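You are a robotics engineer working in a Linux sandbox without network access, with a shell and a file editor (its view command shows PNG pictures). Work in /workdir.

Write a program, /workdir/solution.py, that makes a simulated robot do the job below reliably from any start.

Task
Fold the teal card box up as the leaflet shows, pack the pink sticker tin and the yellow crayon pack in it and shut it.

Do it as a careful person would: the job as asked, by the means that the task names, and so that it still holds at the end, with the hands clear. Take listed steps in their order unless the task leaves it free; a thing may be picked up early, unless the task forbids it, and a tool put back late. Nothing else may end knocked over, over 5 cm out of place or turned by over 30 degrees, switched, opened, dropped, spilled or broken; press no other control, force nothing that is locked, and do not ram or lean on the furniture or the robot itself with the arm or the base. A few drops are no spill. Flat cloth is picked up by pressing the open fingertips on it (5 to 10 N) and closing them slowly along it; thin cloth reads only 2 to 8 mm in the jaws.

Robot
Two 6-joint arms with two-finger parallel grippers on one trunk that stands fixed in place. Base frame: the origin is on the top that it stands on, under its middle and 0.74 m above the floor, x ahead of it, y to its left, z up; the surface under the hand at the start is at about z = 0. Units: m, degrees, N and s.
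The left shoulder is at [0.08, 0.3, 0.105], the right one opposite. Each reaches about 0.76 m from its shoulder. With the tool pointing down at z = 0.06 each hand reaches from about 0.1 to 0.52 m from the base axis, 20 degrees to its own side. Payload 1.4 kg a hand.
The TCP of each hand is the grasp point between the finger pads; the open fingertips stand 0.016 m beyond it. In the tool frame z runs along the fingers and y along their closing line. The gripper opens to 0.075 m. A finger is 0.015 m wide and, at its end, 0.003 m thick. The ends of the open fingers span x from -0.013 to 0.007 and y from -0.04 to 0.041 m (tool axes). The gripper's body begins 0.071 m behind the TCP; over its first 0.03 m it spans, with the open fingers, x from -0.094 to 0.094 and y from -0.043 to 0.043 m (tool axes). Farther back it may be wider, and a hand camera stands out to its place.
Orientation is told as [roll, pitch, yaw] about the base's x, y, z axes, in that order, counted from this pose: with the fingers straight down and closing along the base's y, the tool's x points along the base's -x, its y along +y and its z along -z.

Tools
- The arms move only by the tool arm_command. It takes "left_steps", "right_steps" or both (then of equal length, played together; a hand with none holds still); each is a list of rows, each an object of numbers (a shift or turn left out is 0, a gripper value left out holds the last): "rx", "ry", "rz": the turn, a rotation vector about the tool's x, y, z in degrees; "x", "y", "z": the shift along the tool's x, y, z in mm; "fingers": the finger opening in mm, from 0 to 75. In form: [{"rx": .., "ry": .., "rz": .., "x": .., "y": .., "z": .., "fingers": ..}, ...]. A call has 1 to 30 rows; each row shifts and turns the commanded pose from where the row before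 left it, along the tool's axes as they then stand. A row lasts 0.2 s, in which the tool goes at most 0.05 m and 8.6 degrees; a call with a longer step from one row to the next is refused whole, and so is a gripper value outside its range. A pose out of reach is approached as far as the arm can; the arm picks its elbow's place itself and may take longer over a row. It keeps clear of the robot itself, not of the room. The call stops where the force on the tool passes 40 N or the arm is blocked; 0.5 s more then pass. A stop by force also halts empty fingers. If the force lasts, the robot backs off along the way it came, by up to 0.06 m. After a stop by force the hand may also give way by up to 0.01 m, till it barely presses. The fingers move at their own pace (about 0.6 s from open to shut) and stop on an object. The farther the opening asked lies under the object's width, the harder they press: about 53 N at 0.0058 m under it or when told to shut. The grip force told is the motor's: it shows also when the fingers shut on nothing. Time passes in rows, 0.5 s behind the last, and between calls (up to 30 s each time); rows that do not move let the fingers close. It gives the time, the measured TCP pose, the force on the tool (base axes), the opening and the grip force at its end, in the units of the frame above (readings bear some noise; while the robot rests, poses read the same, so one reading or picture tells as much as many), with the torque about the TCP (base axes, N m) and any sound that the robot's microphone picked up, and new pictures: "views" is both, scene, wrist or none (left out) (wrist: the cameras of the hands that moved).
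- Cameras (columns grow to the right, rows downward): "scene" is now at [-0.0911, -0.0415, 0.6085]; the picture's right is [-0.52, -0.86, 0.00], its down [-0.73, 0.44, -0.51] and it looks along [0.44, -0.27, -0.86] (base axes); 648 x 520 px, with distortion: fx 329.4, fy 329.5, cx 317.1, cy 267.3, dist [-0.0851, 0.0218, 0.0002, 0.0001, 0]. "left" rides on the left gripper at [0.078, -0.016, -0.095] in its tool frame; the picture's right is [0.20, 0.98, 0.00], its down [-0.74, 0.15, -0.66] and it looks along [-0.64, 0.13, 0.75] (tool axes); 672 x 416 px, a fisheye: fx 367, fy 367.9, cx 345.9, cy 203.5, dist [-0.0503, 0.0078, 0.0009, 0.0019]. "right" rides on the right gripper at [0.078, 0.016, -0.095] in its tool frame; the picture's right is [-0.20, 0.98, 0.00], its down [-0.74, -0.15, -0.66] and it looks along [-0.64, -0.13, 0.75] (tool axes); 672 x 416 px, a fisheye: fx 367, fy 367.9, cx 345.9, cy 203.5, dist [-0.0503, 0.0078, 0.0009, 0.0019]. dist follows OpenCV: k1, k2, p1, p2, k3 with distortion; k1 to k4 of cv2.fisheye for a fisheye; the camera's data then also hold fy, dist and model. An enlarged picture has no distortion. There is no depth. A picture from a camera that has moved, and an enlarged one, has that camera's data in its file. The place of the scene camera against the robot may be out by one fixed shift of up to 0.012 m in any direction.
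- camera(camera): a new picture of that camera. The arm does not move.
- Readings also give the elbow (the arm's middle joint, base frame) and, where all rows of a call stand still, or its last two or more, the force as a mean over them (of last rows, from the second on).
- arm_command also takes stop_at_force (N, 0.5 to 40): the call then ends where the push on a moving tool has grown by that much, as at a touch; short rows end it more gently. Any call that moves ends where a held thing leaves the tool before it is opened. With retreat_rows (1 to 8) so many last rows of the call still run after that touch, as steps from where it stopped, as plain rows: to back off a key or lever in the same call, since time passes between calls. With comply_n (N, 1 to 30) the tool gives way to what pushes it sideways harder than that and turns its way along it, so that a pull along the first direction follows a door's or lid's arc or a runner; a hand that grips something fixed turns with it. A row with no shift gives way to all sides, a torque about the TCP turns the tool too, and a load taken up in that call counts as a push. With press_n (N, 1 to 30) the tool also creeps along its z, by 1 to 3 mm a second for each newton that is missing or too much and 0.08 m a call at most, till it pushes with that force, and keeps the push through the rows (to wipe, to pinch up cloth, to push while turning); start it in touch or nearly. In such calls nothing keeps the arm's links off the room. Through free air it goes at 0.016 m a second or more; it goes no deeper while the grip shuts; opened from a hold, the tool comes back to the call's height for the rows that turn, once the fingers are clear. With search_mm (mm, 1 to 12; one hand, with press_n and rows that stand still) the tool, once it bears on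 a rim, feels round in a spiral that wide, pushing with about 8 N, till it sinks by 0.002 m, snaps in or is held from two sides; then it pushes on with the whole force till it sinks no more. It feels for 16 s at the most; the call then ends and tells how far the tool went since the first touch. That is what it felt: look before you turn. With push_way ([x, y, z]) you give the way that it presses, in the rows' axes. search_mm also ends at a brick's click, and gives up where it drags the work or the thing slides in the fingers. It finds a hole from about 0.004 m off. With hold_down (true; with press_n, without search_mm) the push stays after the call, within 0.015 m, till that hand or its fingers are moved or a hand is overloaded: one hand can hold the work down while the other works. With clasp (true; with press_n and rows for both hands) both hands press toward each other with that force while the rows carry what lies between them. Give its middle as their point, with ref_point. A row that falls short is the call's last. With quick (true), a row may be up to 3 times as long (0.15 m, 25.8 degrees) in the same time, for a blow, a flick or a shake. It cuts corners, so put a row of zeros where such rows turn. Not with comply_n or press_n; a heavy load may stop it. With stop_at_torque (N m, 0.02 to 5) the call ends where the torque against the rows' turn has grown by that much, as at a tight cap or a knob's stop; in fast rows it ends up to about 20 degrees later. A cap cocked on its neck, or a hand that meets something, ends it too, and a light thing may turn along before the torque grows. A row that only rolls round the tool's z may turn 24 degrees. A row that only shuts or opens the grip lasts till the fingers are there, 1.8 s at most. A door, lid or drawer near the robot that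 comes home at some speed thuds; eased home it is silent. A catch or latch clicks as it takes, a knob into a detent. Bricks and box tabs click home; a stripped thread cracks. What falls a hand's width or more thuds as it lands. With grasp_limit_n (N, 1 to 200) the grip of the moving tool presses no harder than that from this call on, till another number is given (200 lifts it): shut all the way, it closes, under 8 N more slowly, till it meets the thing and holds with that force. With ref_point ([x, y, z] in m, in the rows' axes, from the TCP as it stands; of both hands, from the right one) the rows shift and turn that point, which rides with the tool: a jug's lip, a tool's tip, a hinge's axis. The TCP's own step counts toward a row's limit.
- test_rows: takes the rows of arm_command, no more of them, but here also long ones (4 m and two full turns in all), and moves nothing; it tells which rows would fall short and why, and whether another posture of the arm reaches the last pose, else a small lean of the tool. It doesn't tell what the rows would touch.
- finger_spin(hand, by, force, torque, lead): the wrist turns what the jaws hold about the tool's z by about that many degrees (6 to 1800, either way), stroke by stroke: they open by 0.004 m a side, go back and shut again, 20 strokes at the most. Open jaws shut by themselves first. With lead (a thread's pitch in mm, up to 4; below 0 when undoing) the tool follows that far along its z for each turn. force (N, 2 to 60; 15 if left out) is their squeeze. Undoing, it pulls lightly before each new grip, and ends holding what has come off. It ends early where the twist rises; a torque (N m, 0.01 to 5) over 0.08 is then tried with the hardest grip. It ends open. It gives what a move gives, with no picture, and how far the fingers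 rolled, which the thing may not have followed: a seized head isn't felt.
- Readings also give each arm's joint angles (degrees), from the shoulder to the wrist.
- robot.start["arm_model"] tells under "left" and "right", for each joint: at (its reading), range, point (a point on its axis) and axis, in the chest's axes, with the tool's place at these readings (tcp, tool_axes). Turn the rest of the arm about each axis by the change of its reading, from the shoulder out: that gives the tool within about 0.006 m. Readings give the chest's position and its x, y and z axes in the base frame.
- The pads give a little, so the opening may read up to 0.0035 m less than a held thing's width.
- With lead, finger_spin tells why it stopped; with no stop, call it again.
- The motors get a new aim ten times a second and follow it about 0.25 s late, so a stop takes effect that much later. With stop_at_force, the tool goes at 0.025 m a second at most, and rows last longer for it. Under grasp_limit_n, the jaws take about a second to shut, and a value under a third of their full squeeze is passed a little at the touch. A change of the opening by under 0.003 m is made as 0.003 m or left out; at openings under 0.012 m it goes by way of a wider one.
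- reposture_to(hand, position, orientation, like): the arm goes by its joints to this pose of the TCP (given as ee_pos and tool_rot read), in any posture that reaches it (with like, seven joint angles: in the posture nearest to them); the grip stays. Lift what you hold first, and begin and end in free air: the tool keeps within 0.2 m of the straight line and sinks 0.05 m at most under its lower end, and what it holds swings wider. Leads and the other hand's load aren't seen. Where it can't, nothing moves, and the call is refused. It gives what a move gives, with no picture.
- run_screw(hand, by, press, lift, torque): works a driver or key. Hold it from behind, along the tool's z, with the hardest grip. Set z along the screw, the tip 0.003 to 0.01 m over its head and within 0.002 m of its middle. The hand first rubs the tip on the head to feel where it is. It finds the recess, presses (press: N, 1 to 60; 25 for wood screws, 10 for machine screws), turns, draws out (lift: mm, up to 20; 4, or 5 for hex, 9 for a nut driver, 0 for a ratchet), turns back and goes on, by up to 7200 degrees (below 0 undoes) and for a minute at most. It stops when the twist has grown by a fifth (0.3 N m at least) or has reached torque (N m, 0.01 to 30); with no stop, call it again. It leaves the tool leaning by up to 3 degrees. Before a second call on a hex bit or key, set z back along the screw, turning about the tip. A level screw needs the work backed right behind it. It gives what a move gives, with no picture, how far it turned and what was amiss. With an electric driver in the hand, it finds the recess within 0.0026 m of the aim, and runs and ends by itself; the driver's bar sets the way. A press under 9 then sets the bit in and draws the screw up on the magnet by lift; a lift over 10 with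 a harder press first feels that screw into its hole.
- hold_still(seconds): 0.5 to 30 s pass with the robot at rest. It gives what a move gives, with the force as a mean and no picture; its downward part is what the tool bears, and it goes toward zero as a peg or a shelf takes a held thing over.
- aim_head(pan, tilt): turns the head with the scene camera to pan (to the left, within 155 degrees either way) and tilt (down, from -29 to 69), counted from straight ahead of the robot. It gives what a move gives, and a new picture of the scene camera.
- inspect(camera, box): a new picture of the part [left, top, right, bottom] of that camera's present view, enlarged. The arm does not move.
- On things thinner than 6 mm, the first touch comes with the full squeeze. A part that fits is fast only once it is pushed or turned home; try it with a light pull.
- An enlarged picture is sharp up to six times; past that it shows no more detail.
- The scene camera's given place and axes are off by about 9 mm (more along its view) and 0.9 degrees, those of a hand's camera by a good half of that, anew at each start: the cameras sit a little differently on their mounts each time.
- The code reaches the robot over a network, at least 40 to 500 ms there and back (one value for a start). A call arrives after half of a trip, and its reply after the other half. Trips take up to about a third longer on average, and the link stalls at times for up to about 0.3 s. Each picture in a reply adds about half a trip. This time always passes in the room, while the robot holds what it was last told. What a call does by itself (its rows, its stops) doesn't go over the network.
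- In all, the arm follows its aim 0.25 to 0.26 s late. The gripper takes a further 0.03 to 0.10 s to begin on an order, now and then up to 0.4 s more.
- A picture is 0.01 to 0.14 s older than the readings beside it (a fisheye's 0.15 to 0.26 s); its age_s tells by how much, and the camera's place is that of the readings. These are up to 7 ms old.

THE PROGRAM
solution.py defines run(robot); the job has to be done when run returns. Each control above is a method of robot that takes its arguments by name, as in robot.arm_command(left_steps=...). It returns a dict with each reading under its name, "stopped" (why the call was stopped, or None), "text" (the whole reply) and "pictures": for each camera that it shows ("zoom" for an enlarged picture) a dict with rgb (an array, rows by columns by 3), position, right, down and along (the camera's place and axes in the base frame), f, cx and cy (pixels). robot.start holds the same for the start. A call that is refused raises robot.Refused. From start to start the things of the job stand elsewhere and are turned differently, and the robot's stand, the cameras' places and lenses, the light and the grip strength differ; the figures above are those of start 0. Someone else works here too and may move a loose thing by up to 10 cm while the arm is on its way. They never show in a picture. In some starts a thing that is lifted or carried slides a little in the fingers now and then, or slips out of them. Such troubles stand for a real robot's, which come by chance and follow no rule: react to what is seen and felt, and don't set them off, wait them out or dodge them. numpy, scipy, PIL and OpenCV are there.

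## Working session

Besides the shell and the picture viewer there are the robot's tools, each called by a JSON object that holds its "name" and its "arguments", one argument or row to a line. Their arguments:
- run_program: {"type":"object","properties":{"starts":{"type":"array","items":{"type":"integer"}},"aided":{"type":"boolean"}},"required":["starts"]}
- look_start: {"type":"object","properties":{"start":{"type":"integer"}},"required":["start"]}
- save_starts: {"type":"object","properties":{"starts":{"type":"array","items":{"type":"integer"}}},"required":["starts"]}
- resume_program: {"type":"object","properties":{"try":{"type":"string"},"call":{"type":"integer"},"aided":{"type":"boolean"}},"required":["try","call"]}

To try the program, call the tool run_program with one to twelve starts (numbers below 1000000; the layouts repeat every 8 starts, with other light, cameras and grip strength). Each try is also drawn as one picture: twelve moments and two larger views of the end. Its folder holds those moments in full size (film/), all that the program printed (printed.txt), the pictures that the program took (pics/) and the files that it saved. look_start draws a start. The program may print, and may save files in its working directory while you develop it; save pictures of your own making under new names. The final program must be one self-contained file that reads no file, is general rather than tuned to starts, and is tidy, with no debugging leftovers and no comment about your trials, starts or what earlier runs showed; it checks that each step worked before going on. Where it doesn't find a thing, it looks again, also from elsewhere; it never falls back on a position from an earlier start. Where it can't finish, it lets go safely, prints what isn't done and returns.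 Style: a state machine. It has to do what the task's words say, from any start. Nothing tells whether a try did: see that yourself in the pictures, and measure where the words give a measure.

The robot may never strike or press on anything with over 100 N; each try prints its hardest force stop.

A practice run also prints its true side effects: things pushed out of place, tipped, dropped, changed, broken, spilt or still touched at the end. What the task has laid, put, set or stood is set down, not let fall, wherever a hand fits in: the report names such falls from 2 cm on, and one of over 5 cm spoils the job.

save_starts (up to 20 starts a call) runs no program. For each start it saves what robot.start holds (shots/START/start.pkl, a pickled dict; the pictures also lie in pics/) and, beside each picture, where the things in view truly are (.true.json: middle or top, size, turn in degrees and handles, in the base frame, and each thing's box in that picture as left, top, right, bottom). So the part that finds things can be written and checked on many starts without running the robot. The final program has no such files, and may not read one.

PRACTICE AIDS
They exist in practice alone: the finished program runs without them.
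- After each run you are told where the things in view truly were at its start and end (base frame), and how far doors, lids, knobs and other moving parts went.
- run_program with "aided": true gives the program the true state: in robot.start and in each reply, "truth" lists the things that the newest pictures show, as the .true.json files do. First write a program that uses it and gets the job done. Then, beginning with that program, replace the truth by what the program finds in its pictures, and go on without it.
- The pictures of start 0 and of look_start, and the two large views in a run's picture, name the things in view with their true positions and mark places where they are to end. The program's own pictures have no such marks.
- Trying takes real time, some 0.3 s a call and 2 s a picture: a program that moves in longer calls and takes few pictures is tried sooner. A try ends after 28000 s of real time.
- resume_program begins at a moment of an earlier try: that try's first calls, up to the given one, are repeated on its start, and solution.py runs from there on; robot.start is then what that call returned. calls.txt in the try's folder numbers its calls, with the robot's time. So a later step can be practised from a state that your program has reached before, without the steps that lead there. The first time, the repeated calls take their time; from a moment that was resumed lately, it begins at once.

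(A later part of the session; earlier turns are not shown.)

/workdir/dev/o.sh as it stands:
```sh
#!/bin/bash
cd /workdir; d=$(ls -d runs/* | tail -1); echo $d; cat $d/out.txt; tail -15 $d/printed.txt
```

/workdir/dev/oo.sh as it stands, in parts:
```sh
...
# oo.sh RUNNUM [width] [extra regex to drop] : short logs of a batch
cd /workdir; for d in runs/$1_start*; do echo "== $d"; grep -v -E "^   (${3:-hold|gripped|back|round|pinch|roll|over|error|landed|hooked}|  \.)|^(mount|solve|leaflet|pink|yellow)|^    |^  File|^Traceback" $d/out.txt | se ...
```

```bash
cd /workdir; dev/o.sh | sed -E 's/array|np.float64//g; s/ +/ /g' | cut -c1-150 | head -70
```

```text
runs/064_start6
 at [ 214. -122. 1.] err [-5.3 3.1 1.4] | | STATE 37
GRIP 14 None
-- LiftEdge left side 14.4 left (-30, 10, -1) call 37
HITCH left arm: row 29 (row 29: the arm would meet the other arm; short by 0.006 m and 1.0 degrees)
reposture_to refused: it found no way there; nothing moved
 look 365 0.99 at [ 214. -122. 1.] err [-5.3 3.2 1.4] | | STATE 47
GRIP 14 4
-- LiftEdge left side 14.4 left (-30, 10, -1) call 47
HITCH left arm: row 28 (row 28: the arm would meet the other arm; short by 0.005 m and 1.0 degrees)
reposture_to refused: it found no way there; nothing moved
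 look 365 0.99 at [ 214. -122. 1.] err [-5.3 3.2 1.4] | | STATE 56
GRIP 14 4
-- LiftEdge right side 20.0 right (0, 0, -1) call 56
 pinch in [-6. 1.5] out [58.3 -1.2] lean -2 gap 64.3 grip 12.6 F [-0.3 21.5] ang 0 box -90.5
 0 in [-5.7 1.9] out [57.7 9.6] lean 7 gap 63.9 grip 11.4 F [-0.5 24. ] ang 11 box -90.5
 2 in [-4.7 2.2] out [55.1 19.5] lean 16 gap 62.2 grip 11.1 F [-4.4 25.9] ang 21 box -90.5
 4 in [-4.8 1.5] out [50.6 28.2] lean 26 gap 61.5 grip 6.3 F [-7. 25.8] ang 32 box -90.5
 6 in [-1.8 4.4] out [46.2 40.1] lean 37 gap 59.8 grip 0.0 F [-5.5 17.5] ang 12 box -86.5
 look 364 0.99 at [ 216. -123. 1.] err [-5.3 3. 1.2] | rs=12 | STATE 72
GRIP 8 None
-- LiftEdge lid flap 20.0 left (0, 0, 1) call 72
 pinch in [-16.4 1.4] out [49.6 -0.1] lean -1 gap 66.0 grip 5.7 F [ 2.6 19.8] ang 0 box -293.0
 0 in [-15.2 1.9] out [47.8 10.7] lean 8 gap 63.6 grip 12.3 F [ 2.5 19.7] ang 13 box -293.0
 2 in [-14.6 2.4] out [45.2 21. ] lean 17 gap 62.6 grip 6.4 F [-0. 18.1] ang 25 box -293.0
 4 in [-3.9 4.7] out [25.5 19.6] lean 27 gap 33.0 grip 0.1 F [-1.5 2.3] ang 9 box -284.0
 6 in [-2.9 8.8] out [11.7 19.3] lean 36 gap 18.0 grip 0.1 F [2.3 1.8] ang 9 box -284.0
 look 367 0.99 at [ 215. -116. 1.] err [-5.2 2.9 1.5] | lf=9 | STATE 89
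GRIP 20 6
-- LiftEdge right lid wing 20.0 left (-18, 0, 1) call 89
 pinch in [-13. 0.9] out [50.1 -1.3] lean -2 gap 63.2 grip 16.7 F [ 0.7 20.5] ang 0 box -85.9
 0 in [-12.8 1.2] out [49.4 8.9] lean 7 gap 62.6 grip 16.8 F [-1.7 23.5] ang 12 box -85.9
 2 in [-9.7 2.4] out [46.5 19.5] lean 17 gap 58.8 grip 10.8 F [-5.8 24. ] ang 24 box -85.9
 4 in [-10. 3.2] out [41.4 29. ] lean 27 gap 57.5 grip 4.9 F [-5.3 22.8] ang 35 box -85.9
 6 in [-9.3 4.4] out [35.8 38.3] lean 37 gap 56.4 grip 0.0 F [-8.1 19. ] ang 12 box -84.9
 look 370 0.99 at [ 216. -115. 1.] err [-5.4 2.6 1.5] | rlw=12 | STATE 104
GRIP 14 6
-- LiftEdge left lid wing 16.0 right (18, -10, 1) call 104
 pinch in [-12.1 0.8] out [52.5 -1.1] lean -2 gap 64.6 grip 13.7 F [ 4.5 21.4] ang 0 box -85.9
 0 in [-12. 0.8] out [51.8 8.8] lean 7 gap 64.3 grip 10.1 F [ 2. 20.7] ang 12 box -85.9
 2 in [-10.7 1.4] out [48.8 19.6] lean 17 gap 62.2 grip 9.1 F [-0.2 17.7] ang 25 box -85.9
 4 in [-8.1 1.6] out [44.8 29.4] lean 28 gap 59.8 grip 3.6 F [ 0.1 16.9] ang 38 box -85.9
 6 in [-8.9 2.1] out [37.3 38.1] lean 38 gap 58.5 grip 0.1 F [-0.3 11.7] ang 15 box -85.9
HITCH right arm: row 1 (row 1: the arm can't take that pose from this posture; short by 0.0 m and 3.0 degrees)
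STOPPED call 121 stopped in row 4 (right hand): the force on the tool passed its limit at 40 N (the readings are from after the stop); the commanded p
 look 372 0.99 at [ 217. -110. -1.] err [-5.9 2.5 1.3] | llw=15 | STATE 125
```

```bash
cd /workdir; wc -l src/*.py dev/*.py; cat dev/m.sh; cat src/a_geom.py
```

```text
   352 src/a_geom.py
   146 src/b_rig.py
   523 src/c_sight.py
   165 src/d_plan.py
   266 src/e_strokes.py
   296 src/f_job.py
    29 dev/cam.py
    22 dev/e1.py
     6 dev/e10.py
    36 dev/e11.py
    25 dev/e2.py
    23 dev/e3.py
    20 dev/e4.py
    15 dev/e5.py
    24 dev/e6.py
    25 dev/e7.py
     4 dev/e8.py
    17 dev/e9.py
    37 dev/kin.py
    30 dev/kin2.py
    76 dev/lib0.py
    72 dev/lib1.py
    89 dev/lib2.py
    15 dev/mont.py
    10 dev/off.py
    70 dev/p1.py
    40 dev/p2.py
    21 dev/t.py
     8 dev/t1.py
    20 dev/t2.py
    74 dev/t3.py
    13 dev/t4.py
    25 dev/t5.py
    11 dev/t6.py
    21 dev/t7.py
   107 dev/truth.py
    43 dev/v.py
    47 dev/vis0.py
  2823 total
#!/bin/bash
cd /workdir; cat src/a_geom.py src/b_rig.py src/c_sight.py src/d_plan.py src/e_strokes.py src/f_job.py dev/truth.py "$@" > solution.py; python3 -m py_compile solution.py
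import contextlib
import functools
import itertools
import math
import re

import cv2
import numpy as np
from scipy.spatial import ConvexHull, cKDTree
from scipy.spatial.transform import Rotation

HANDS = ("left", "right")
OTHER = {"left": "right", "right": "left"}


# ---------------------------------------------------------------- frames (4 x 4, mm, degrees)

def shift(x=0.0, y=0.0, z=0.0):
    frame = np.eye(4)
    frame[:3, 3] = x, y, z
    return frame


def spin(axis, angle):
    i, j = {"x": (1, 2), "y": (2, 0), "z": (0, 1)}[axis]
    c, s = math.cos(math.radians(angle)), math.sin(math.radians(angle))
    frame = np.eye(4)
    frame[i, i], frame[i, j], frame[j, i], frame[j, j] = c, -s, s, c
    return frame


def twist(vector):
    """Frame from a rotation vector and a shift."""
    frame = shift(*vector[3:6])
    frame[:3, :3] = cv2.Rodrigues(np.radians(vector[:3]))[0]
    return frame


def untwist(frame):
    return np.r_[Rotation.from_matrix(frame[:3, :3]).as_rotvec(degrees=True), frame[:3, 3]]


def inverse(frame):
    out = np.eye(4)
    out[:3, :3] = frame[:3, :3].T
    out[:3, 3] = -out[:3, :3] @ frame[:3, 3]
    return out


def carry(frame, points):
    return np.asarray(points, float) @ frame[:3, :3].T + frame[:3, 3]


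def planar(x, y, yaw):
    return shift(x, y) @ spin("z", yaw)


def unplanar(frame):
    return np.array([frame[0, 3], frame[1, 3], math.degrees(math.atan2(frame[1, 0], frame[0, 0]))])


def between(a, b, step, turn):
    """Poses from a (left out) to b, at most step mm and turn degrees apart."""
    change = untwist(inverse(a) @ b)
    count = math.ceil(max(np.linalg.norm(change[3:]) / step, np.linalg.norm(change[:3]) / turn, 0.5) - 1e-6)
    return [a @ twist(change * (i + 1) / count) for i in range(count)]


def unit(vector):
    return vector / (np.linalg.norm(vector, axis=-1, keepdims=True) + 1e-12)


def dot(a, b):
    return (a * b).sum(-1)


def cross(a, b):
    return a[..., [1, 2, 0]] * b[..., [2, 0, 1]] - a[..., [2, 0, 1]] * b[..., [1, 2, 0]]


# ---------------------------------------------------------------- the arms

FOOT = {"left": np.array([60.0, 300.0, 0.0]), "right": np.array([60.0, -300.0, 0.0])}
SHOULDER_OUT, SHOULDER_UP = 20.0, 105.0
UPPER_ARM, FOREARM, WRIST_LINK, ELBOW_BEND = 264.0, 252.2, 73.9, math.radians(13.76)
WRIST_IN_TOOL = np.array([-44.1, 0.0, -166.5])
JOINT_RANGE = np.array([[-148, 148], [-88, 118], [29, 175], [-88, 88], [-88, 88], [-118, 118]], float)
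UP = np.array([0.0, 0.0, 1.0])
DOWN = np.diag([-1.0, 1.0, -1.0, 1.0])
TIP = 16.0
WIDE = 75.0


def arm_plane(azimuth):
    c, s = np.cos(azimuth), np.sin(azimuth)
    return np.stack([c, s, 0 * c], -1), np.stack([-s, c, 0 * c], -1)


def joints_for(hand, pose):
    """Joint angles for one tool pose or a stack of them."""
    x, z = pose[..., :3, 0], pose[..., :3, 2]
    wrist = pose[..., :3, 3] + pose[..., :3, :3] @ WRIST_IN_TOOL - FOOT[hand]
    azimuth = np.arctan2(wrist[..., 1], wrist[..., 0])
    out, side = arm_plane(azimuth)
    pitch = np.arctan2(dot(z, out), z[..., 2]) % (2 * np.pi)
    normal = out * np.cos(pitch)[..., None] - UP * np.sin(pitch)[..., None]
    reach = dot(wrist, out) - SHOULDER_OUT - WRIST_LINK * np.sin(pitch)
    height = wrist[..., 2] - SHOULDER_UP - WRIST_LINK * np.cos(pitch)
    elbow = np.arccos(np.clip((reach ** 2 + height ** 2 - UPPER_ARM ** 2 - FOREARM ** 2) / (2 * UPPER_ARM * FOREARM), -1, 1))
    shoulder = np.arctan2(reach, height) - np.arctan2(FOREARM * np.sin(elbow), UPPER_ARM + FOREARM * np.cos(elbow))
    return np.degrees(np.stack([azimuth, shoulder, elbow + ELBOW_BEND, pitch - shoulder - elbow - ELBOW_BEND,
                                np.arcsin(np.clip(dot(z, side), -1, 1)),
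                                np.arctan2(dot(x, cross(z, normal)), dot(x, normal))], -1))


def chain(hand, joints):
    """Tool pose, and for upper arm, forearm and wrist link the root, the direction and the inward normal."""
    q = np.radians(joints)[..., None]
    out, side = arm_plane(q[..., 0, 0])
    q2, q3, q4, q5, q6 = (q[..., i, :] for i in range(1, 6))
    root, links = FOOT[hand] + out * SHOULDER_OUT + UP * SHOULDER_UP, []
    for length, angle in (UPPER_ARM, q2), (FOREARM, q2 + q3 - ELBOW_BEND), (WRIST_LINK, q2 + q3 + q4):
        along, normal = out * np.sin(angle) + UP * np.cos(angle), out * np.cos(angle) - UP * np.sin(angle)
        links.append(np.stack([root, along, normal], -2))
        root = root + length * along
    z = along * np.cos(q5) + side * np.sin(q5)
    x = normal * np.cos(q6) + cross(z, normal) * np.sin(q6)
    pose = np.zeros(z.shape[:-1] + (4, 4))
    pose[..., :3, :3] = np.stack([x, cross(z, x), z], -1)
    pose[..., :3, 3] = root - pose[..., :3, :3] @ WRIST_IN_TOOL
    pose[..., 3, 3] = 1.0
    return pose, links


def pose_at(hand, joints):
    return chain(hand, joints)[0]


def joint_room(joints):
    return np.minimum(joints - JOINT_RANGE[:, 0], JOINT_RANGE[:, 1] - joints).min(-1)


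# Balls that cover the robot, the radius last: x, y from the pad, z for a finger; x, y, z for the left hand; along and inward for a link.
FINGER_BALLS = np.array([[0, 2, 11, 5], [-2, 3, 2, 7], [-6, 4, -9, 9], [-18, 5, -14, 8], [-6, 8, -27, 12], [-30, 8, -30, 12],
                         [-8, 13, -48, 15], [-35, 13, -50, 15], [-60, 13, -54, 13]], float)
HAND_BALLS = np.array([[x, y, -78, 17] for x in (-80, -44, -8) for y in (-30, 0, 30)]
                      + [[-44, 0, -105, 32], [-44, 0, -135, 32], [15, -5, -95, 12], [48, -10, -100, 12], [85, -17, -104, 22]], float)
LINK_BALLS = [np.array([[0, 0, 42], [55, 0, 42], [110, 0, 38], [165, 0, 38], [215, 0, 40], [264, 0, 48]], float),
              np.array([[40, -45, 40], [95, -40, 36], [150, -30, 34], [200, -18, 34], [252, 0, 38]], float),
              np.array([[37, -25, 36], [74, 0, 36], [74, -45, 34]], float)]
FINGER_COUNT = 2 * len(FINGER_BALLS)
HAND_COUNT = FINGER_COUNT + len(HAND_BALLS)
BALL_RADII = np.concatenate([FINGER_BALLS[:, 3], FINGER_BALLS[:, 3], HAND_BALLS[:, 3], *(link[:, 2] for link in LINK_BALLS)])


def hand_balls(poses, gap, camera_side):
    finger = FINGER_BALLS[:, :3] + [0, gap / 2, 0]
    local = np.vstack([finger, finger * [1, -1, 1], HAND_BALLS[:, :3] * np.where(HAND_BALLS[:, :1] > 0, [1, camera_side, 1], 1)])
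    return local @ poses[..., :3, :3].swapaxes(-1, -2) + poses[..., None, :3, 3]


def balls(hand, joints, gap):
    """Centres of the balls that cover an arm, for a stack of joint angles."""
    pose, links = chain(hand, joints)
    return np.concatenate([hand_balls(pose, gap, 1 if hand == "left" else -1)]
                          + [link[:, :1] + cover[:, :2] @ link[:, 1:] for link, cover in zip(links, LINK_BALLS)], 1)


def fingertip(frame, flip, offset=0.0):
    """Tool pose with the fingers along the frame's -z, closing along its y, their middle offset along y from its origin."""
    return frame @ shift(0, offset, TIP) @ spin("z", 0 if flip > 0 else 180) @ DOWN


# ---------------------------------------------------------------- the box

# Each panel has a frame on its crease: x along the crease, y out over the panel, z off its inner face.
# name: (parent, crease middle x, y, direction, outline)
def mirrored(half):
    return half + [(-x, y) for x, y in half[::-1]]


def ear(way):
    return [(way * x, y) for x, y in [(-25.6, 0), (-25.6, 60.4), (17.5, 60.4), (27.7, 40.5), (27.7, 0)]]


def wing(way):
    return [(way * x, y) for x, y in [(-71, 0), (-68.9, 9.5), (-61.9, 19.6), (-50.6, 29.7), (-34.8, 39.8), (-15.4, 49.4),
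                                      (49.9, 49.4), (69.4, 0)]]


SIDE = mirrored([(79.5, 0), (79.5, 58.2)])
PANELS = {
    "base": (None, 0, 0, 0, mirrored([(91.5, -81.5), (91.5, 81.5)])),
    "right side": ("base", 91.5, 0, -90, SIDE),
    "left side": ("base", -91.5, 0, 90, SIDE),
    "right front ear": ("right side", 77.9, 28.7, -90, ear(-1)),
    "right back ear": ("right side", -77.9, 28.7, 90, ear(1)),
    "left front ear": ("left side", -77.9, 28.7, 90, ear(1)),
    "left back ear": ("left side", 77.9, 28.7, -90, ear(-1)),
    "front wall": ("base", 0, -81.4, 180, mirrored([(93.3, 0), (93.3, 58)])),
    "wall top": ("front wall", 0, 58, 0, mirrored([(88.7, 0), (88.7, 6.8)])),
    "inner wall": ("wall top", 0, 6.8, 0, mirrored([(88.8, 0), (86, 56.5), (68, 56.5), (66.4, 59.5), (34.6, 59.5), (32.6, 56.5)])),
    "back wall": ("base", 0, 81.6, 0, mirrored([(92, 0), (92, 58.2)])),
    "lid": ("back wall", 0, 58.2, 0, mirrored([(87.9, 0), (87.9, 153.2)])),
    "right lid wing": ("lid", 87.9, 77, -90, wing(-1)),
    "left lid wing": ("lid", -87.9, 77, 90, wing(1)),
    "lid flap": ("lid", 0, 153.2, 0, mirrored([(82.5, 0), (70.8, 49.6)])),
}
CARD = 3.0
HOME = np.eye(4)
CREASE = {name: shift(x, y) @ spin("z", way) for name, (_, x, y, way, _) in PANELS.items()}
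OUTLINE = {name: np.array(panel[4], float) for name, panel in PANELS.items()}
EDGE = {name: outline[:, 1].max() for name, outline in OUTLINE.items()} | {"inner wall": 56.5}


class Box:
    """Where the box lies and how far each crease is folded."""

    def __init__(self, place, folds=None):
        self.place = place
        self.folds = dict.fromkeys(PANELS, 0.0) | (folds or {})

    def changed(self, place=None, folds=None):
        return Box(self.place if place is None else place, self.folds | (folds or {}))

    def frames(self):
        frames = {None: self.place @ shift(z=CARD / 2)}
        for name, panel in PANELS.items():
            frames[name] = frames[panel[0]] @ CREASE[name] @ spin("x", self.folds[name])
        del frames[None]
        return frames

    def crease(self, name):
        """The panel's frame as it would be with its own crease flat."""
        return self.frames()[name] @ spin("x", -self.folds[name])

    def edge_height(self, name):
        return carry(self.frames()[name], [0, EDGE[name], -CARD / 2])[2]

    def corners(self):
        return {name: carry(frame, np.c_[OUTLINE[name], np.zeros(len(OUTLINE[name]))]) for name, frame in self.frames().items()}

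    def blocks(self, skip=()):
        """The panels that stand up from the table, as (frame, half sizes)."""
        out, corners = [], self.corners()
        for name, frame in self.frames().items():
            if name not in skip and corners[name][:, 2].max() > 6:
                low, high = OUTLINE[name].min(0), OUTLINE[name].max(0)
                out.append((frame @ shift(*(low + high) / 2), np.r_[(high - low) / 2, CARD / 2]))
        return out


# ---------------------------------------------------------------- keeping clear

MAST_ROOM, MAST_LEAN = 42.0, 0.1
FOOT_PLATE = np.array([48.0, 112.0, 48.0])
IS_LINK = np.arange(len(BALL_RADII)) >= HAND_COUNT
GUARDED_RADII = BALL_RADII + np.r_[np.zeros(len(BALL_RADII) - 2), 4, 9]
ARM_ROOM = (GUARDED_RADII[:, None] + GUARDED_RADII + np.where(IS_LINK[:, None] | IS_LINK, 20.0, 6.0)).astype(np.float32)


def arms_apart(mine, theirs):
    """Least distance between each of a stack of one arm's covers and one cover of the other arm."""
    square = dot(mine, mine)[..., None] + dot(theirs, theirs)[:, None] - 2 * mine @ theirs.transpose(0, 2, 1)
    return (np.sqrt(np.maximum(square, 0)) - ARM_ROOM).min((1, 2, 3))


class Room:
    """What an arm keeps clear of: blocks (frame, half sizes), the table, the robot's body and the other arm."""

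    def __init__(self, blocks, offsets, other=None):
        self.blocks, self.offsets, self.other = blocks, offsets, other
        self.frames = np.array([inverse(frame)[:3] for frame, _ in blocks]).reshape(-1, 3, 4)
        self.halves = np.array([half for _, half in blocks]).reshape(-1, 3)

    def including(self, blocks, other=None):
        return Room(self.blocks + blocks, self.offsets, other)

    def distance(self, points):
        if not len(self.frames):
            return np.full(points.shape[:-1], np.inf)
        local = (points @ self.frames[:, :, :3].reshape(-1, 3).T).reshape(*points.shape[:-1], -1, 3) + self.frames[:, :, 3]
        outside = np.abs(local) - self.halves
        return (np.linalg.norm(np.maximum(outside, 0), axis=-1) + np.minimum(outside.max(-1), 0)).min(-1)

    def covers(self, hand, joints, gap):
        """For each row of joint angles, the arm's balls as they lie and as the robot, which guards itself, reads them."""
        joints = np.atleast_2d(joints)
        return np.stack([balls(hand, joints, gap), balls(hand, joints - self.offsets[hand], gap)], 1)

    def joint_room(self, hand, joints):
        return np.minimum(joint_room(joints) + 1, joint_room(joints - self.offsets[hand]))

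    def clearance(self, hand, joints, gap, touching=False):
        """Least distance for each row of joint angles; with touching, the fingers may meet the table."""
        covers = self.covers(hand, joints, gap)
        true, read = covers[:, 0], covers[:, 1]
        height = true[..., 2] + np.where(np.arange(len(BALL_RADII)) < FINGER_COUNT, 100.0 * touching, 0.0)
        mast = np.hypot(read[..., 0] + MAST_LEAN * read[..., 2], read[..., 1]) - MAST_ROOM
        distance = np.minimum(np.minimum(height, mast), self.distance(true))
        grip = read[:, :HAND_COUNT]
        own = np.linalg.norm(grip[:, :, None] - read[:, None, HAND_COUNT:HAND_COUNT + 5], axis=-1).min(-1) - 66
        foot = np.linalg.norm(np.maximum(np.abs(grip - FOOT[hand]) - FOOT_PLATE, 0), axis=-1)
        distance[:, :HAND_COUNT] = np.minimum(distance[:, :HAND_COUNT], np.minimum(own, foot))
        least = np.minimum((distance - BALL_RADII).min(1), 4 * self.joint_room(hand, joints))
        return least if self.other is None else np.minimum(least, arms_apart(covers, self.other))


def joint_line(a, b, step=2.5):
    return np.linspace(a, b, int(np.abs((b - a) * [1.3, 1.3, 1, 0.7, 0.7, 0.5]).max() / step) + 2)


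def find_way(room, hand, start, goal, gap, want=14.0):
    """Joint angles that lead from start to goal clear of the room, or None."""
    ends = np.array([start, goal])
    at_ends = np.minimum(room.clearance(hand, ends, gap) - 1.5, want)

    def free(a, b):
        line = joint_line(a, b)
        away = np.abs(line[:, None] - ends).max(-1)
        return (room.clearance(hand, line, gap) >= np.minimum(want, (at_ends + 0.8 * np.maximum(away - 2, 0)).min(1))).all()

    def shortened(way):
        out, i = [way[0]], 0
        while i < len(way) - 1:
            i = next((j for j in range(len(way) - 1, i + 1, -1) if free(way[i], way[j])), i + 1)
            out.append(way[i])
        return out

    if free(start, goal):
        return [start, goal]
    for rise in (40, 80, 140):
        lifted = np.clip(joints_for(hand, shift(z=rise) @ pose_at(hand, ends)), JOINT_RANGE[:, 0] + 7, JOINT_RANGE[:, 1] - 7)
        way = [start, *lifted, goal]
        if all(free(a, b) for a, b in zip(way, way[1:])):
            return shortened(way)
    chance = np.random.default_rng(0)
    trees = [[[start]], [[goal]]]
    low = np.maximum(ends.min(0) - [35, 45, 45, 60, 50, 40], JOINT_RANGE[:, 0] + 4)
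    high = np.minimum(ends.max(0) + [35, 15, 30, 30, 50, 40], JOINT_RANGE[:, 1] - 4)
    for turn in range(1500):
        mine, theirs = trees[turn % 2], trees[1 - turn % 2]
        target = chance.uniform(low, high)
        branch = min(mine, key=lambda way: np.linalg.norm(way[-1] - target))
        target = branch[-1] + unit(target - branch[-1]) * chance.uniform(8, 45)
        if free(branch[-1], target):
            mine.append(branch + [target])
            nearest = min(theirs, key=lambda way: np.linalg.norm(way[-1] - target))
            if free(target, nearest[-1]):
                way = mine[-1] + nearest[::-1]
                return shortened(way if turn % 2 == 0 else way[::-1])
    return None
```

```bash
cd /workdir; cat src/b_rig.py; cat src/d_plan.py
```

```text
# ---------------------------------------------------------------- driving the arms

class Hitch(Exception):
    """A step did not go as planned."""


class Stuck(Exception):
    """The job can't be finished."""


ROW_KEYS = ("rx", "ry", "rz", "x", "y", "z")


class Arm:
    """One arm. Poses are true ones: the offsets found for its joints stand between them and the readings."""

    def __init__(self, rig, hand):
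        self.rig, self.hand = rig, hand
        self.offsets = rig.offsets[hand]
        self.command = self.reading()
        self.command_known = False

    def other(self):
        return self.rig.arms[OTHER[self.hand]]

    def reading(self):
        reply = self.rig.reply
        pose = shift(*np.array(reply[self.hand + "_ee_pos"]) * 1000)
        pose[:3, :3] = Rotation.from_euler("xyz", reply[self.hand + "_tool_rot"], degrees=True).as_matrix() @ DOWN[:3, :3]
        return pose

    def joints(self):
        return joints_for(self.hand, self.reading()) + self.offsets

    def pose(self):
        return pose_at(self.hand, self.joints())

    def aim(self):
        return pose_at(self.hand, joints_for(self.hand, self.command) + self.offsets)

    def gap(self):
        return self.rig.reply[self.hand + "_finger_gap"] * 1000

    def force(self):
        return np.array(self.rig.reply[self.hand + "_ft_force"])

    def torque(self):
        return np.array(self.rig.reply[self.hand + "_ft_torque"])

    def play(self, poses, gaps=None, push=-UP, **options):
        """Go through the poses, a row for each. Card that slides out from between the fingers is no reason to stop."""
        gaps = [gaps] * len(poses) if np.ndim(gaps) == 0 else gaps
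        ahead = list(zip(pose_at(self.hand, joints_for(self.hand, np.array(poses)) - self.offsets), gaps))
        while ahead:
            steps, last = [], self.command
            for pose, gap in ahead:
                steps += [(step, gap) for step in between(last, pose, 48, 8.4)]
                last = pose
            rows = [dict(zip(ROW_KEYS, map(float, untwist(inverse(start) @ step))))
                    | ({} if gap is None else {"fingers": float(np.clip(gap, 0, WIDE))})
                    for start, (step, gap) in zip([self.command] + [step for step, _ in steps], steps[:30])]
            if "press_n" in options:
                options["push_way"] = [float(v) for v in push @ self.command[:3, :3]]
            reply = self.rig.ask("arm_command", **{self.hand + "_steps": rows}, **options)
            trouble = reply["stopped"] or next((value for key, value in reply.items() if "out of reach" in key), None)
            if trouble:
                self.command, self.command_known = self.reading(), False
                slid = re.search(r"row (\d+).*left the tool", trouble)
                if not slid:
                    raise Hitch(f"{self.hand} arm: {trouble}")
                P(trouble)
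                ahead = steps[int(slid[1]):]
                continue
            self.command, ahead = steps[len(rows) - 1][0].copy(), steps[len(rows):]
            if "press_n" in options:
                self.command[:3, 3] += push * ((self.reading() - self.command)[:3, 3] @ push)
                self.command_known = False
        return self.rig.reply

    def move(self, poses, gap=None, step=20.0, turn=5.0, **options):
        """Go through the poses along straight lines."""
        starts = [self.aim(), *poses]
        self.play([pose for a, b in zip(starts, poses) for pose in between(a, b, step, turn)], gap, **options)

    def stay(self, rows, gap=None, **options):
        return self.play([self.aim()] * rows, gap, **options)

    def within_reach(self, pose):
        joints = np.clip(joints_for(self.hand, pose) - self.offsets, JOINT_RANGE[:, 0] + 1.5, JOINT_RANGE[:, 1] - 1.5)
        return pose_at(self.hand, joints + self.offsets)

    def rise(self, height, gap=None, step=12.0):
        self.play([self.within_reach(pose) for pose in between(self.aim(), shift(z=height) @ self.aim(), step, 5)], gap)

    def back_off(self, distance):
        """Draw the fingers out along themselves."""
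        self.play([self.within_reach(pose) for pose in between(self.aim(), self.aim() @ shift(z=-distance), 15, 5)])

    def resync(self):
        """Pressing moves the commanded pose by an untold amount; in free air, set it anew."""
        if self.command_known:
            return
        pose = self.reading()
        turn = Rotation.from_matrix(pose[:3, :3] @ DOWN[:3, :3]).as_euler("xyz", degrees=True)
        try:
            self.rig.ask("reposture_to", hand=self.hand, position=[float(v) for v in pose[:3, 3] / 1000],
                         orientation=[float(v) for v in turn], like=self.rig.reply[self.hand + "_joint angles"])
            self.command, self.command_known = pose, True
        except Hitch as hitch:
            P(hitch)
            self.command[2, 3] = pose[2, 3]

    def travel(self, goal, room, gap=None, **options):
        """Go to a pose or to joint angles by a way that is clear."""
        self.resync()
        goal = joints_for(self.hand, goal) if goal.ndim == 2 else goal
        start = joints_for(self.hand, self.aim())
        if np.abs(goal - start).max() < 1.5 and gap is None:
            return
        other = self.other()
        room = room.including([], room.covers(other.hand, other.joints(), other.gap())[0])
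        way = find_way(room, self.hand, start, goal, max(self.gap(), gap or 0))
        if way is None:
            raise Hitch(f"no clear way for the {self.hand} arm")
        self.play(pose_at(self.hand, np.vstack([joint_line(a, b, 5.0)[1:] for a, b in zip(way, way[1:])])), gap, **options)


class Rig:
    """The robot, its newest readings and its two arms."""

    def __init__(self, robot):
        self.robot, self.reply, self.clicks = robot, robot.start, 0
        self.offsets = {hand: np.zeros(6) for hand in HANDS}
        self.arms = {hand: Arm(self, hand) for hand in HANDS}

    def ask(self, control, **arguments):
        try:
            reply = getattr(self.robot, control)(**arguments)
        except self.robot.Refused as refusal:
            raise Hitch(f"{control} refused: {refusal}") from refusal
        if "left_ee_pos" in reply:
            self.reply = reply
        self.clicks += str(reply.get("heard")).count("click")
        return reply


# ---------------------------------------------------------------- choosing how to do a stroke

GOOD_ENOUGH, WORKABLE = 6.0, -12.0
FLIPS = (1, -1)


def worth(clearance):
    return np.interp(clearance, [-100, 0, 6, 20], [-500, -40, 8, 20])


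def holds_at(spots, height=CARD, yaws=range(0, 360, 30)):
    """Ways to press shut fingertips on the spots (x, y, cost)."""
    slants = ((14, 0, 0), (0, 0, 1.5), (27, 0, 2.5), (14, 16, 2), (14, -16, 2))
    return [(cost + extra, fingertip(shift(x, y, height) @ spin("z", yaw) @ spin("x", lean) @ spin("y", -tilt), 1))
            for x, y, cost in spots for yaw in yaws for tilt, lean, extra in slants]


def grips_on(box, walls, places=(-40, 0, 40)):
    """Ways to take one of these standing walls between the pads, from above."""
    frames = box.changed(HOME).frames()
    return [(abs(x) * 0.04 + abs(tilt) * 0.15, fingertip(frames[wall] @ shift(x, 32, 0) @ spin("x", -90) @ spin("y", tilt), flip))
            for wall in walls for x in places for tilt in (-25, -12, 0, 12, 25) for flip in FLIPS]


class Hold:
    """A way for the second hand to help. gap: its opening; touched: panels it may meet; span: how many of the
    working hand's last key poses it is there for."""
    gap, touched, span = 0.0, (), None

    def __init__(self, options):
        self.costs, self.poses = map(np.array, zip(*options))

    def weed(self, blocks, working):
        """Drop the options that are in the way of the box or of the working hand, wherever the box lies."""
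        holding = hand_balls(self.poses, self.gap, 0)
        clear = (Room(blocks, None).distance(holding) - BALL_RADII[:HAND_COUNT]).min(1)
        apart = np.linalg.norm(holding[:, FINGER_COUNT:, None] - working, axis=-1).min((1, 2))
        kept = np.argsort(self.costs - worth(clear) - 0.1 * np.minimum(apart, 130))[:260]
        self.costs, self.poses = self.costs[kept], self.poses[kept]


class Press(Hold):
    """Hold the box with shut fingertips pressed on its flat parts."""

    def __init__(self, spots, force=18):
        super().__init__(holds_at(spots))
        self.force = force

    def take(self, job, arm, pose):
        arm.travel(shift(z=30) @ pose, job.room(), 0)
        job.register(arm, needed=False)
        arm.move([shift(z=25) @ pose, shift(z=5) @ pose])
        arm.stay(7, press_n=self.force, hold_down=True)
        show(arm, "hold")

    def leave(self, arm):
        arm.rise(25, step=8)


class Clamp(Hold):
    """Hold the box by a side wall, upright, so that the front wall comes to a stop against it."""
    gap, touched = 30.0, ("right side", "left side")

    def __init__(self, box):
        super().__init__(grips_on(box.changed(folds=dict.fromkeys(self.touched, 92)), self.touched, (-45, -20, 0, 20, 45)))

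    def take(self, job, arm, pose):
        arm.travel(pose @ shift(z=-45), job.room(), 40)
        job.register(arm)
        arm.move([pose @ shift(z=-40), shift(z=2) @ pose])
        arm.stay(3, 0, grasp_limit_n=200)
        if arm.gap() > 8:
            raise Hitch("the side is not between the pads")
        arm.stay(5, press_n=12, hold_down=True)
        show(arm, "hold")

    def leave(self, arm):
        arm.stay(2, self.gap)
        arm.back_off(50)


class Seat(Hold):
    """Press on the top of the double front wall, which drives its tabs into their slots."""
    touched, span = ("front wall", "wall top", "inner wall"), 1

    def __init__(self):
        super().__init__(holds_at([(x, -76, abs(x) * 0.01) for x in (-75, -50, 50, 75)], 83, (60, 90, 120, 240, 270, 300)))

    def take(self, job, arm, pose):
        arm.travel(pose, job.room(), 0)
        arm.move([shift(z=-15) @ pose])

    @staticmethod
    def push(arm, force):
        arm.stay(9, press_n=force, hold_down=True)
        show(arm, "pressed")

    def leave(self, arm):
        arm.rise(30, step=8)


class Stroke:
    """Work on the box by one hand, while the other may help. Poses are in the box's frame.

    ways: (cost, key poses, settings); gap: the fingers' opening; touched: panels that the working hand may meet;
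    holds: what the other hand does, in turn; folds: the creases' angles at the stroke's far end.
    """

    def __init__(self, box, ways, gap, touched, holds=(), folds=None):
        self.box, self.gap, self.touched, self.holds, self.folds = box, gap, touched, holds, folds
        ways = sorted(ways, key=lambda way: way[0])
        self.costs, self.poses = np.array([way[0] for way in ways]), np.array([way[1] for way in ways])
        self.settings = [way[2] for way in ways]
        for hold in holds:
            working = hand_balls(self.poses[:2], gap, 0)[:, :, FINGER_COUNT:-3].mean(0).reshape(-1, 3)
            hold.weed(self.in_the_way(hold, box.changed(HOME)), working)

    def in_the_way(self, hold, box):
        return box.blocks(hold.touched) + box.changed(folds=self.folds).blocks(set(PANELS) - set(self.touched) | set(hold.touched))

    @staticmethod
    def ranked(room, hand, poses, costs, gap, most):
        """Clearances, indices and joint angles of the reachable ones among the pose lists, the best first."""
        joints = joints_for(hand, poses)
        chosen = np.flatnonzero(room.joint_room(hand, joints).min(1) > 0.5)[:most]
        if not len(chosen):
            return [], [], []
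        clear = room.clearance(hand, joints[chosen].reshape(-1, 6), gap, True).reshape(len(chosen), -1).min(1)
        order = np.argsort(costs[chosen] - worth(clear))
        return clear[order], chosen[order], joints[chosen[order]]

    def best(self, place, around, least=-np.inf):
        """(score, working hand, settings, the other hand's poses) with the box at that place; no hand if none beats least."""
        box, best = self.box.changed(place), (least, None, None, None)
        room = around.including(box.blocks(self.touched))
        for hand in HANDS:
            helps = None
            for clear, index, joints in list(zip(*self.ranked(room, hand, place @ self.poses, self.costs, self.gap, 100)))[:24]:
                cost, poses = self.costs[index], []
                if worth(clear) - cost <= best[0]:
                    break
                if helps is None:
                    helps = [self.helps(hold, OTHER[hand], box, around) for hold in self.holds]
                if None in helps:
                    break
                working = room.covers(hand, joints[::-1], self.gap).astype(np.float32)
                for hold, (clears, chosen, covers) in zip(self.holds, helps):
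                    clears, costs = np.minimum(clears, clear), cost + hold.costs[chosen]
                    for cover in working[:hold.span]:
                        hopeful = worth(clears) - costs > best[0]
                        if hopeful.any():
                            clears[hopeful] = np.minimum(clears[hopeful], arms_apart(covers[hopeful], cover))
                    pick = (worth(clears) - costs).argmax()
                    clear, cost, poses = clears[pick], costs[pick], poses + [place @ hold.poses[chosen[pick]]]
                if worth(clear) - cost > best[0]:
                    best = (worth(clear) - cost, hand, self.settings[index], poses)
        return best

    def helps(self, hold, hand, box, around):
        """Clearances, indices and covers of the hold's options that this hand can reach, or None."""
        room = around.including(self.in_the_way(hold, box))
        clear, chosen, joints = self.ranked(room, hand, (box.place @ hold.poses)[:, None], hold.costs, hold.gap, 130)
        return (clear, chosen, room.covers(hand, joints[:, 0], hold.gap).astype(np.float32)) if len(chosen) else None
```

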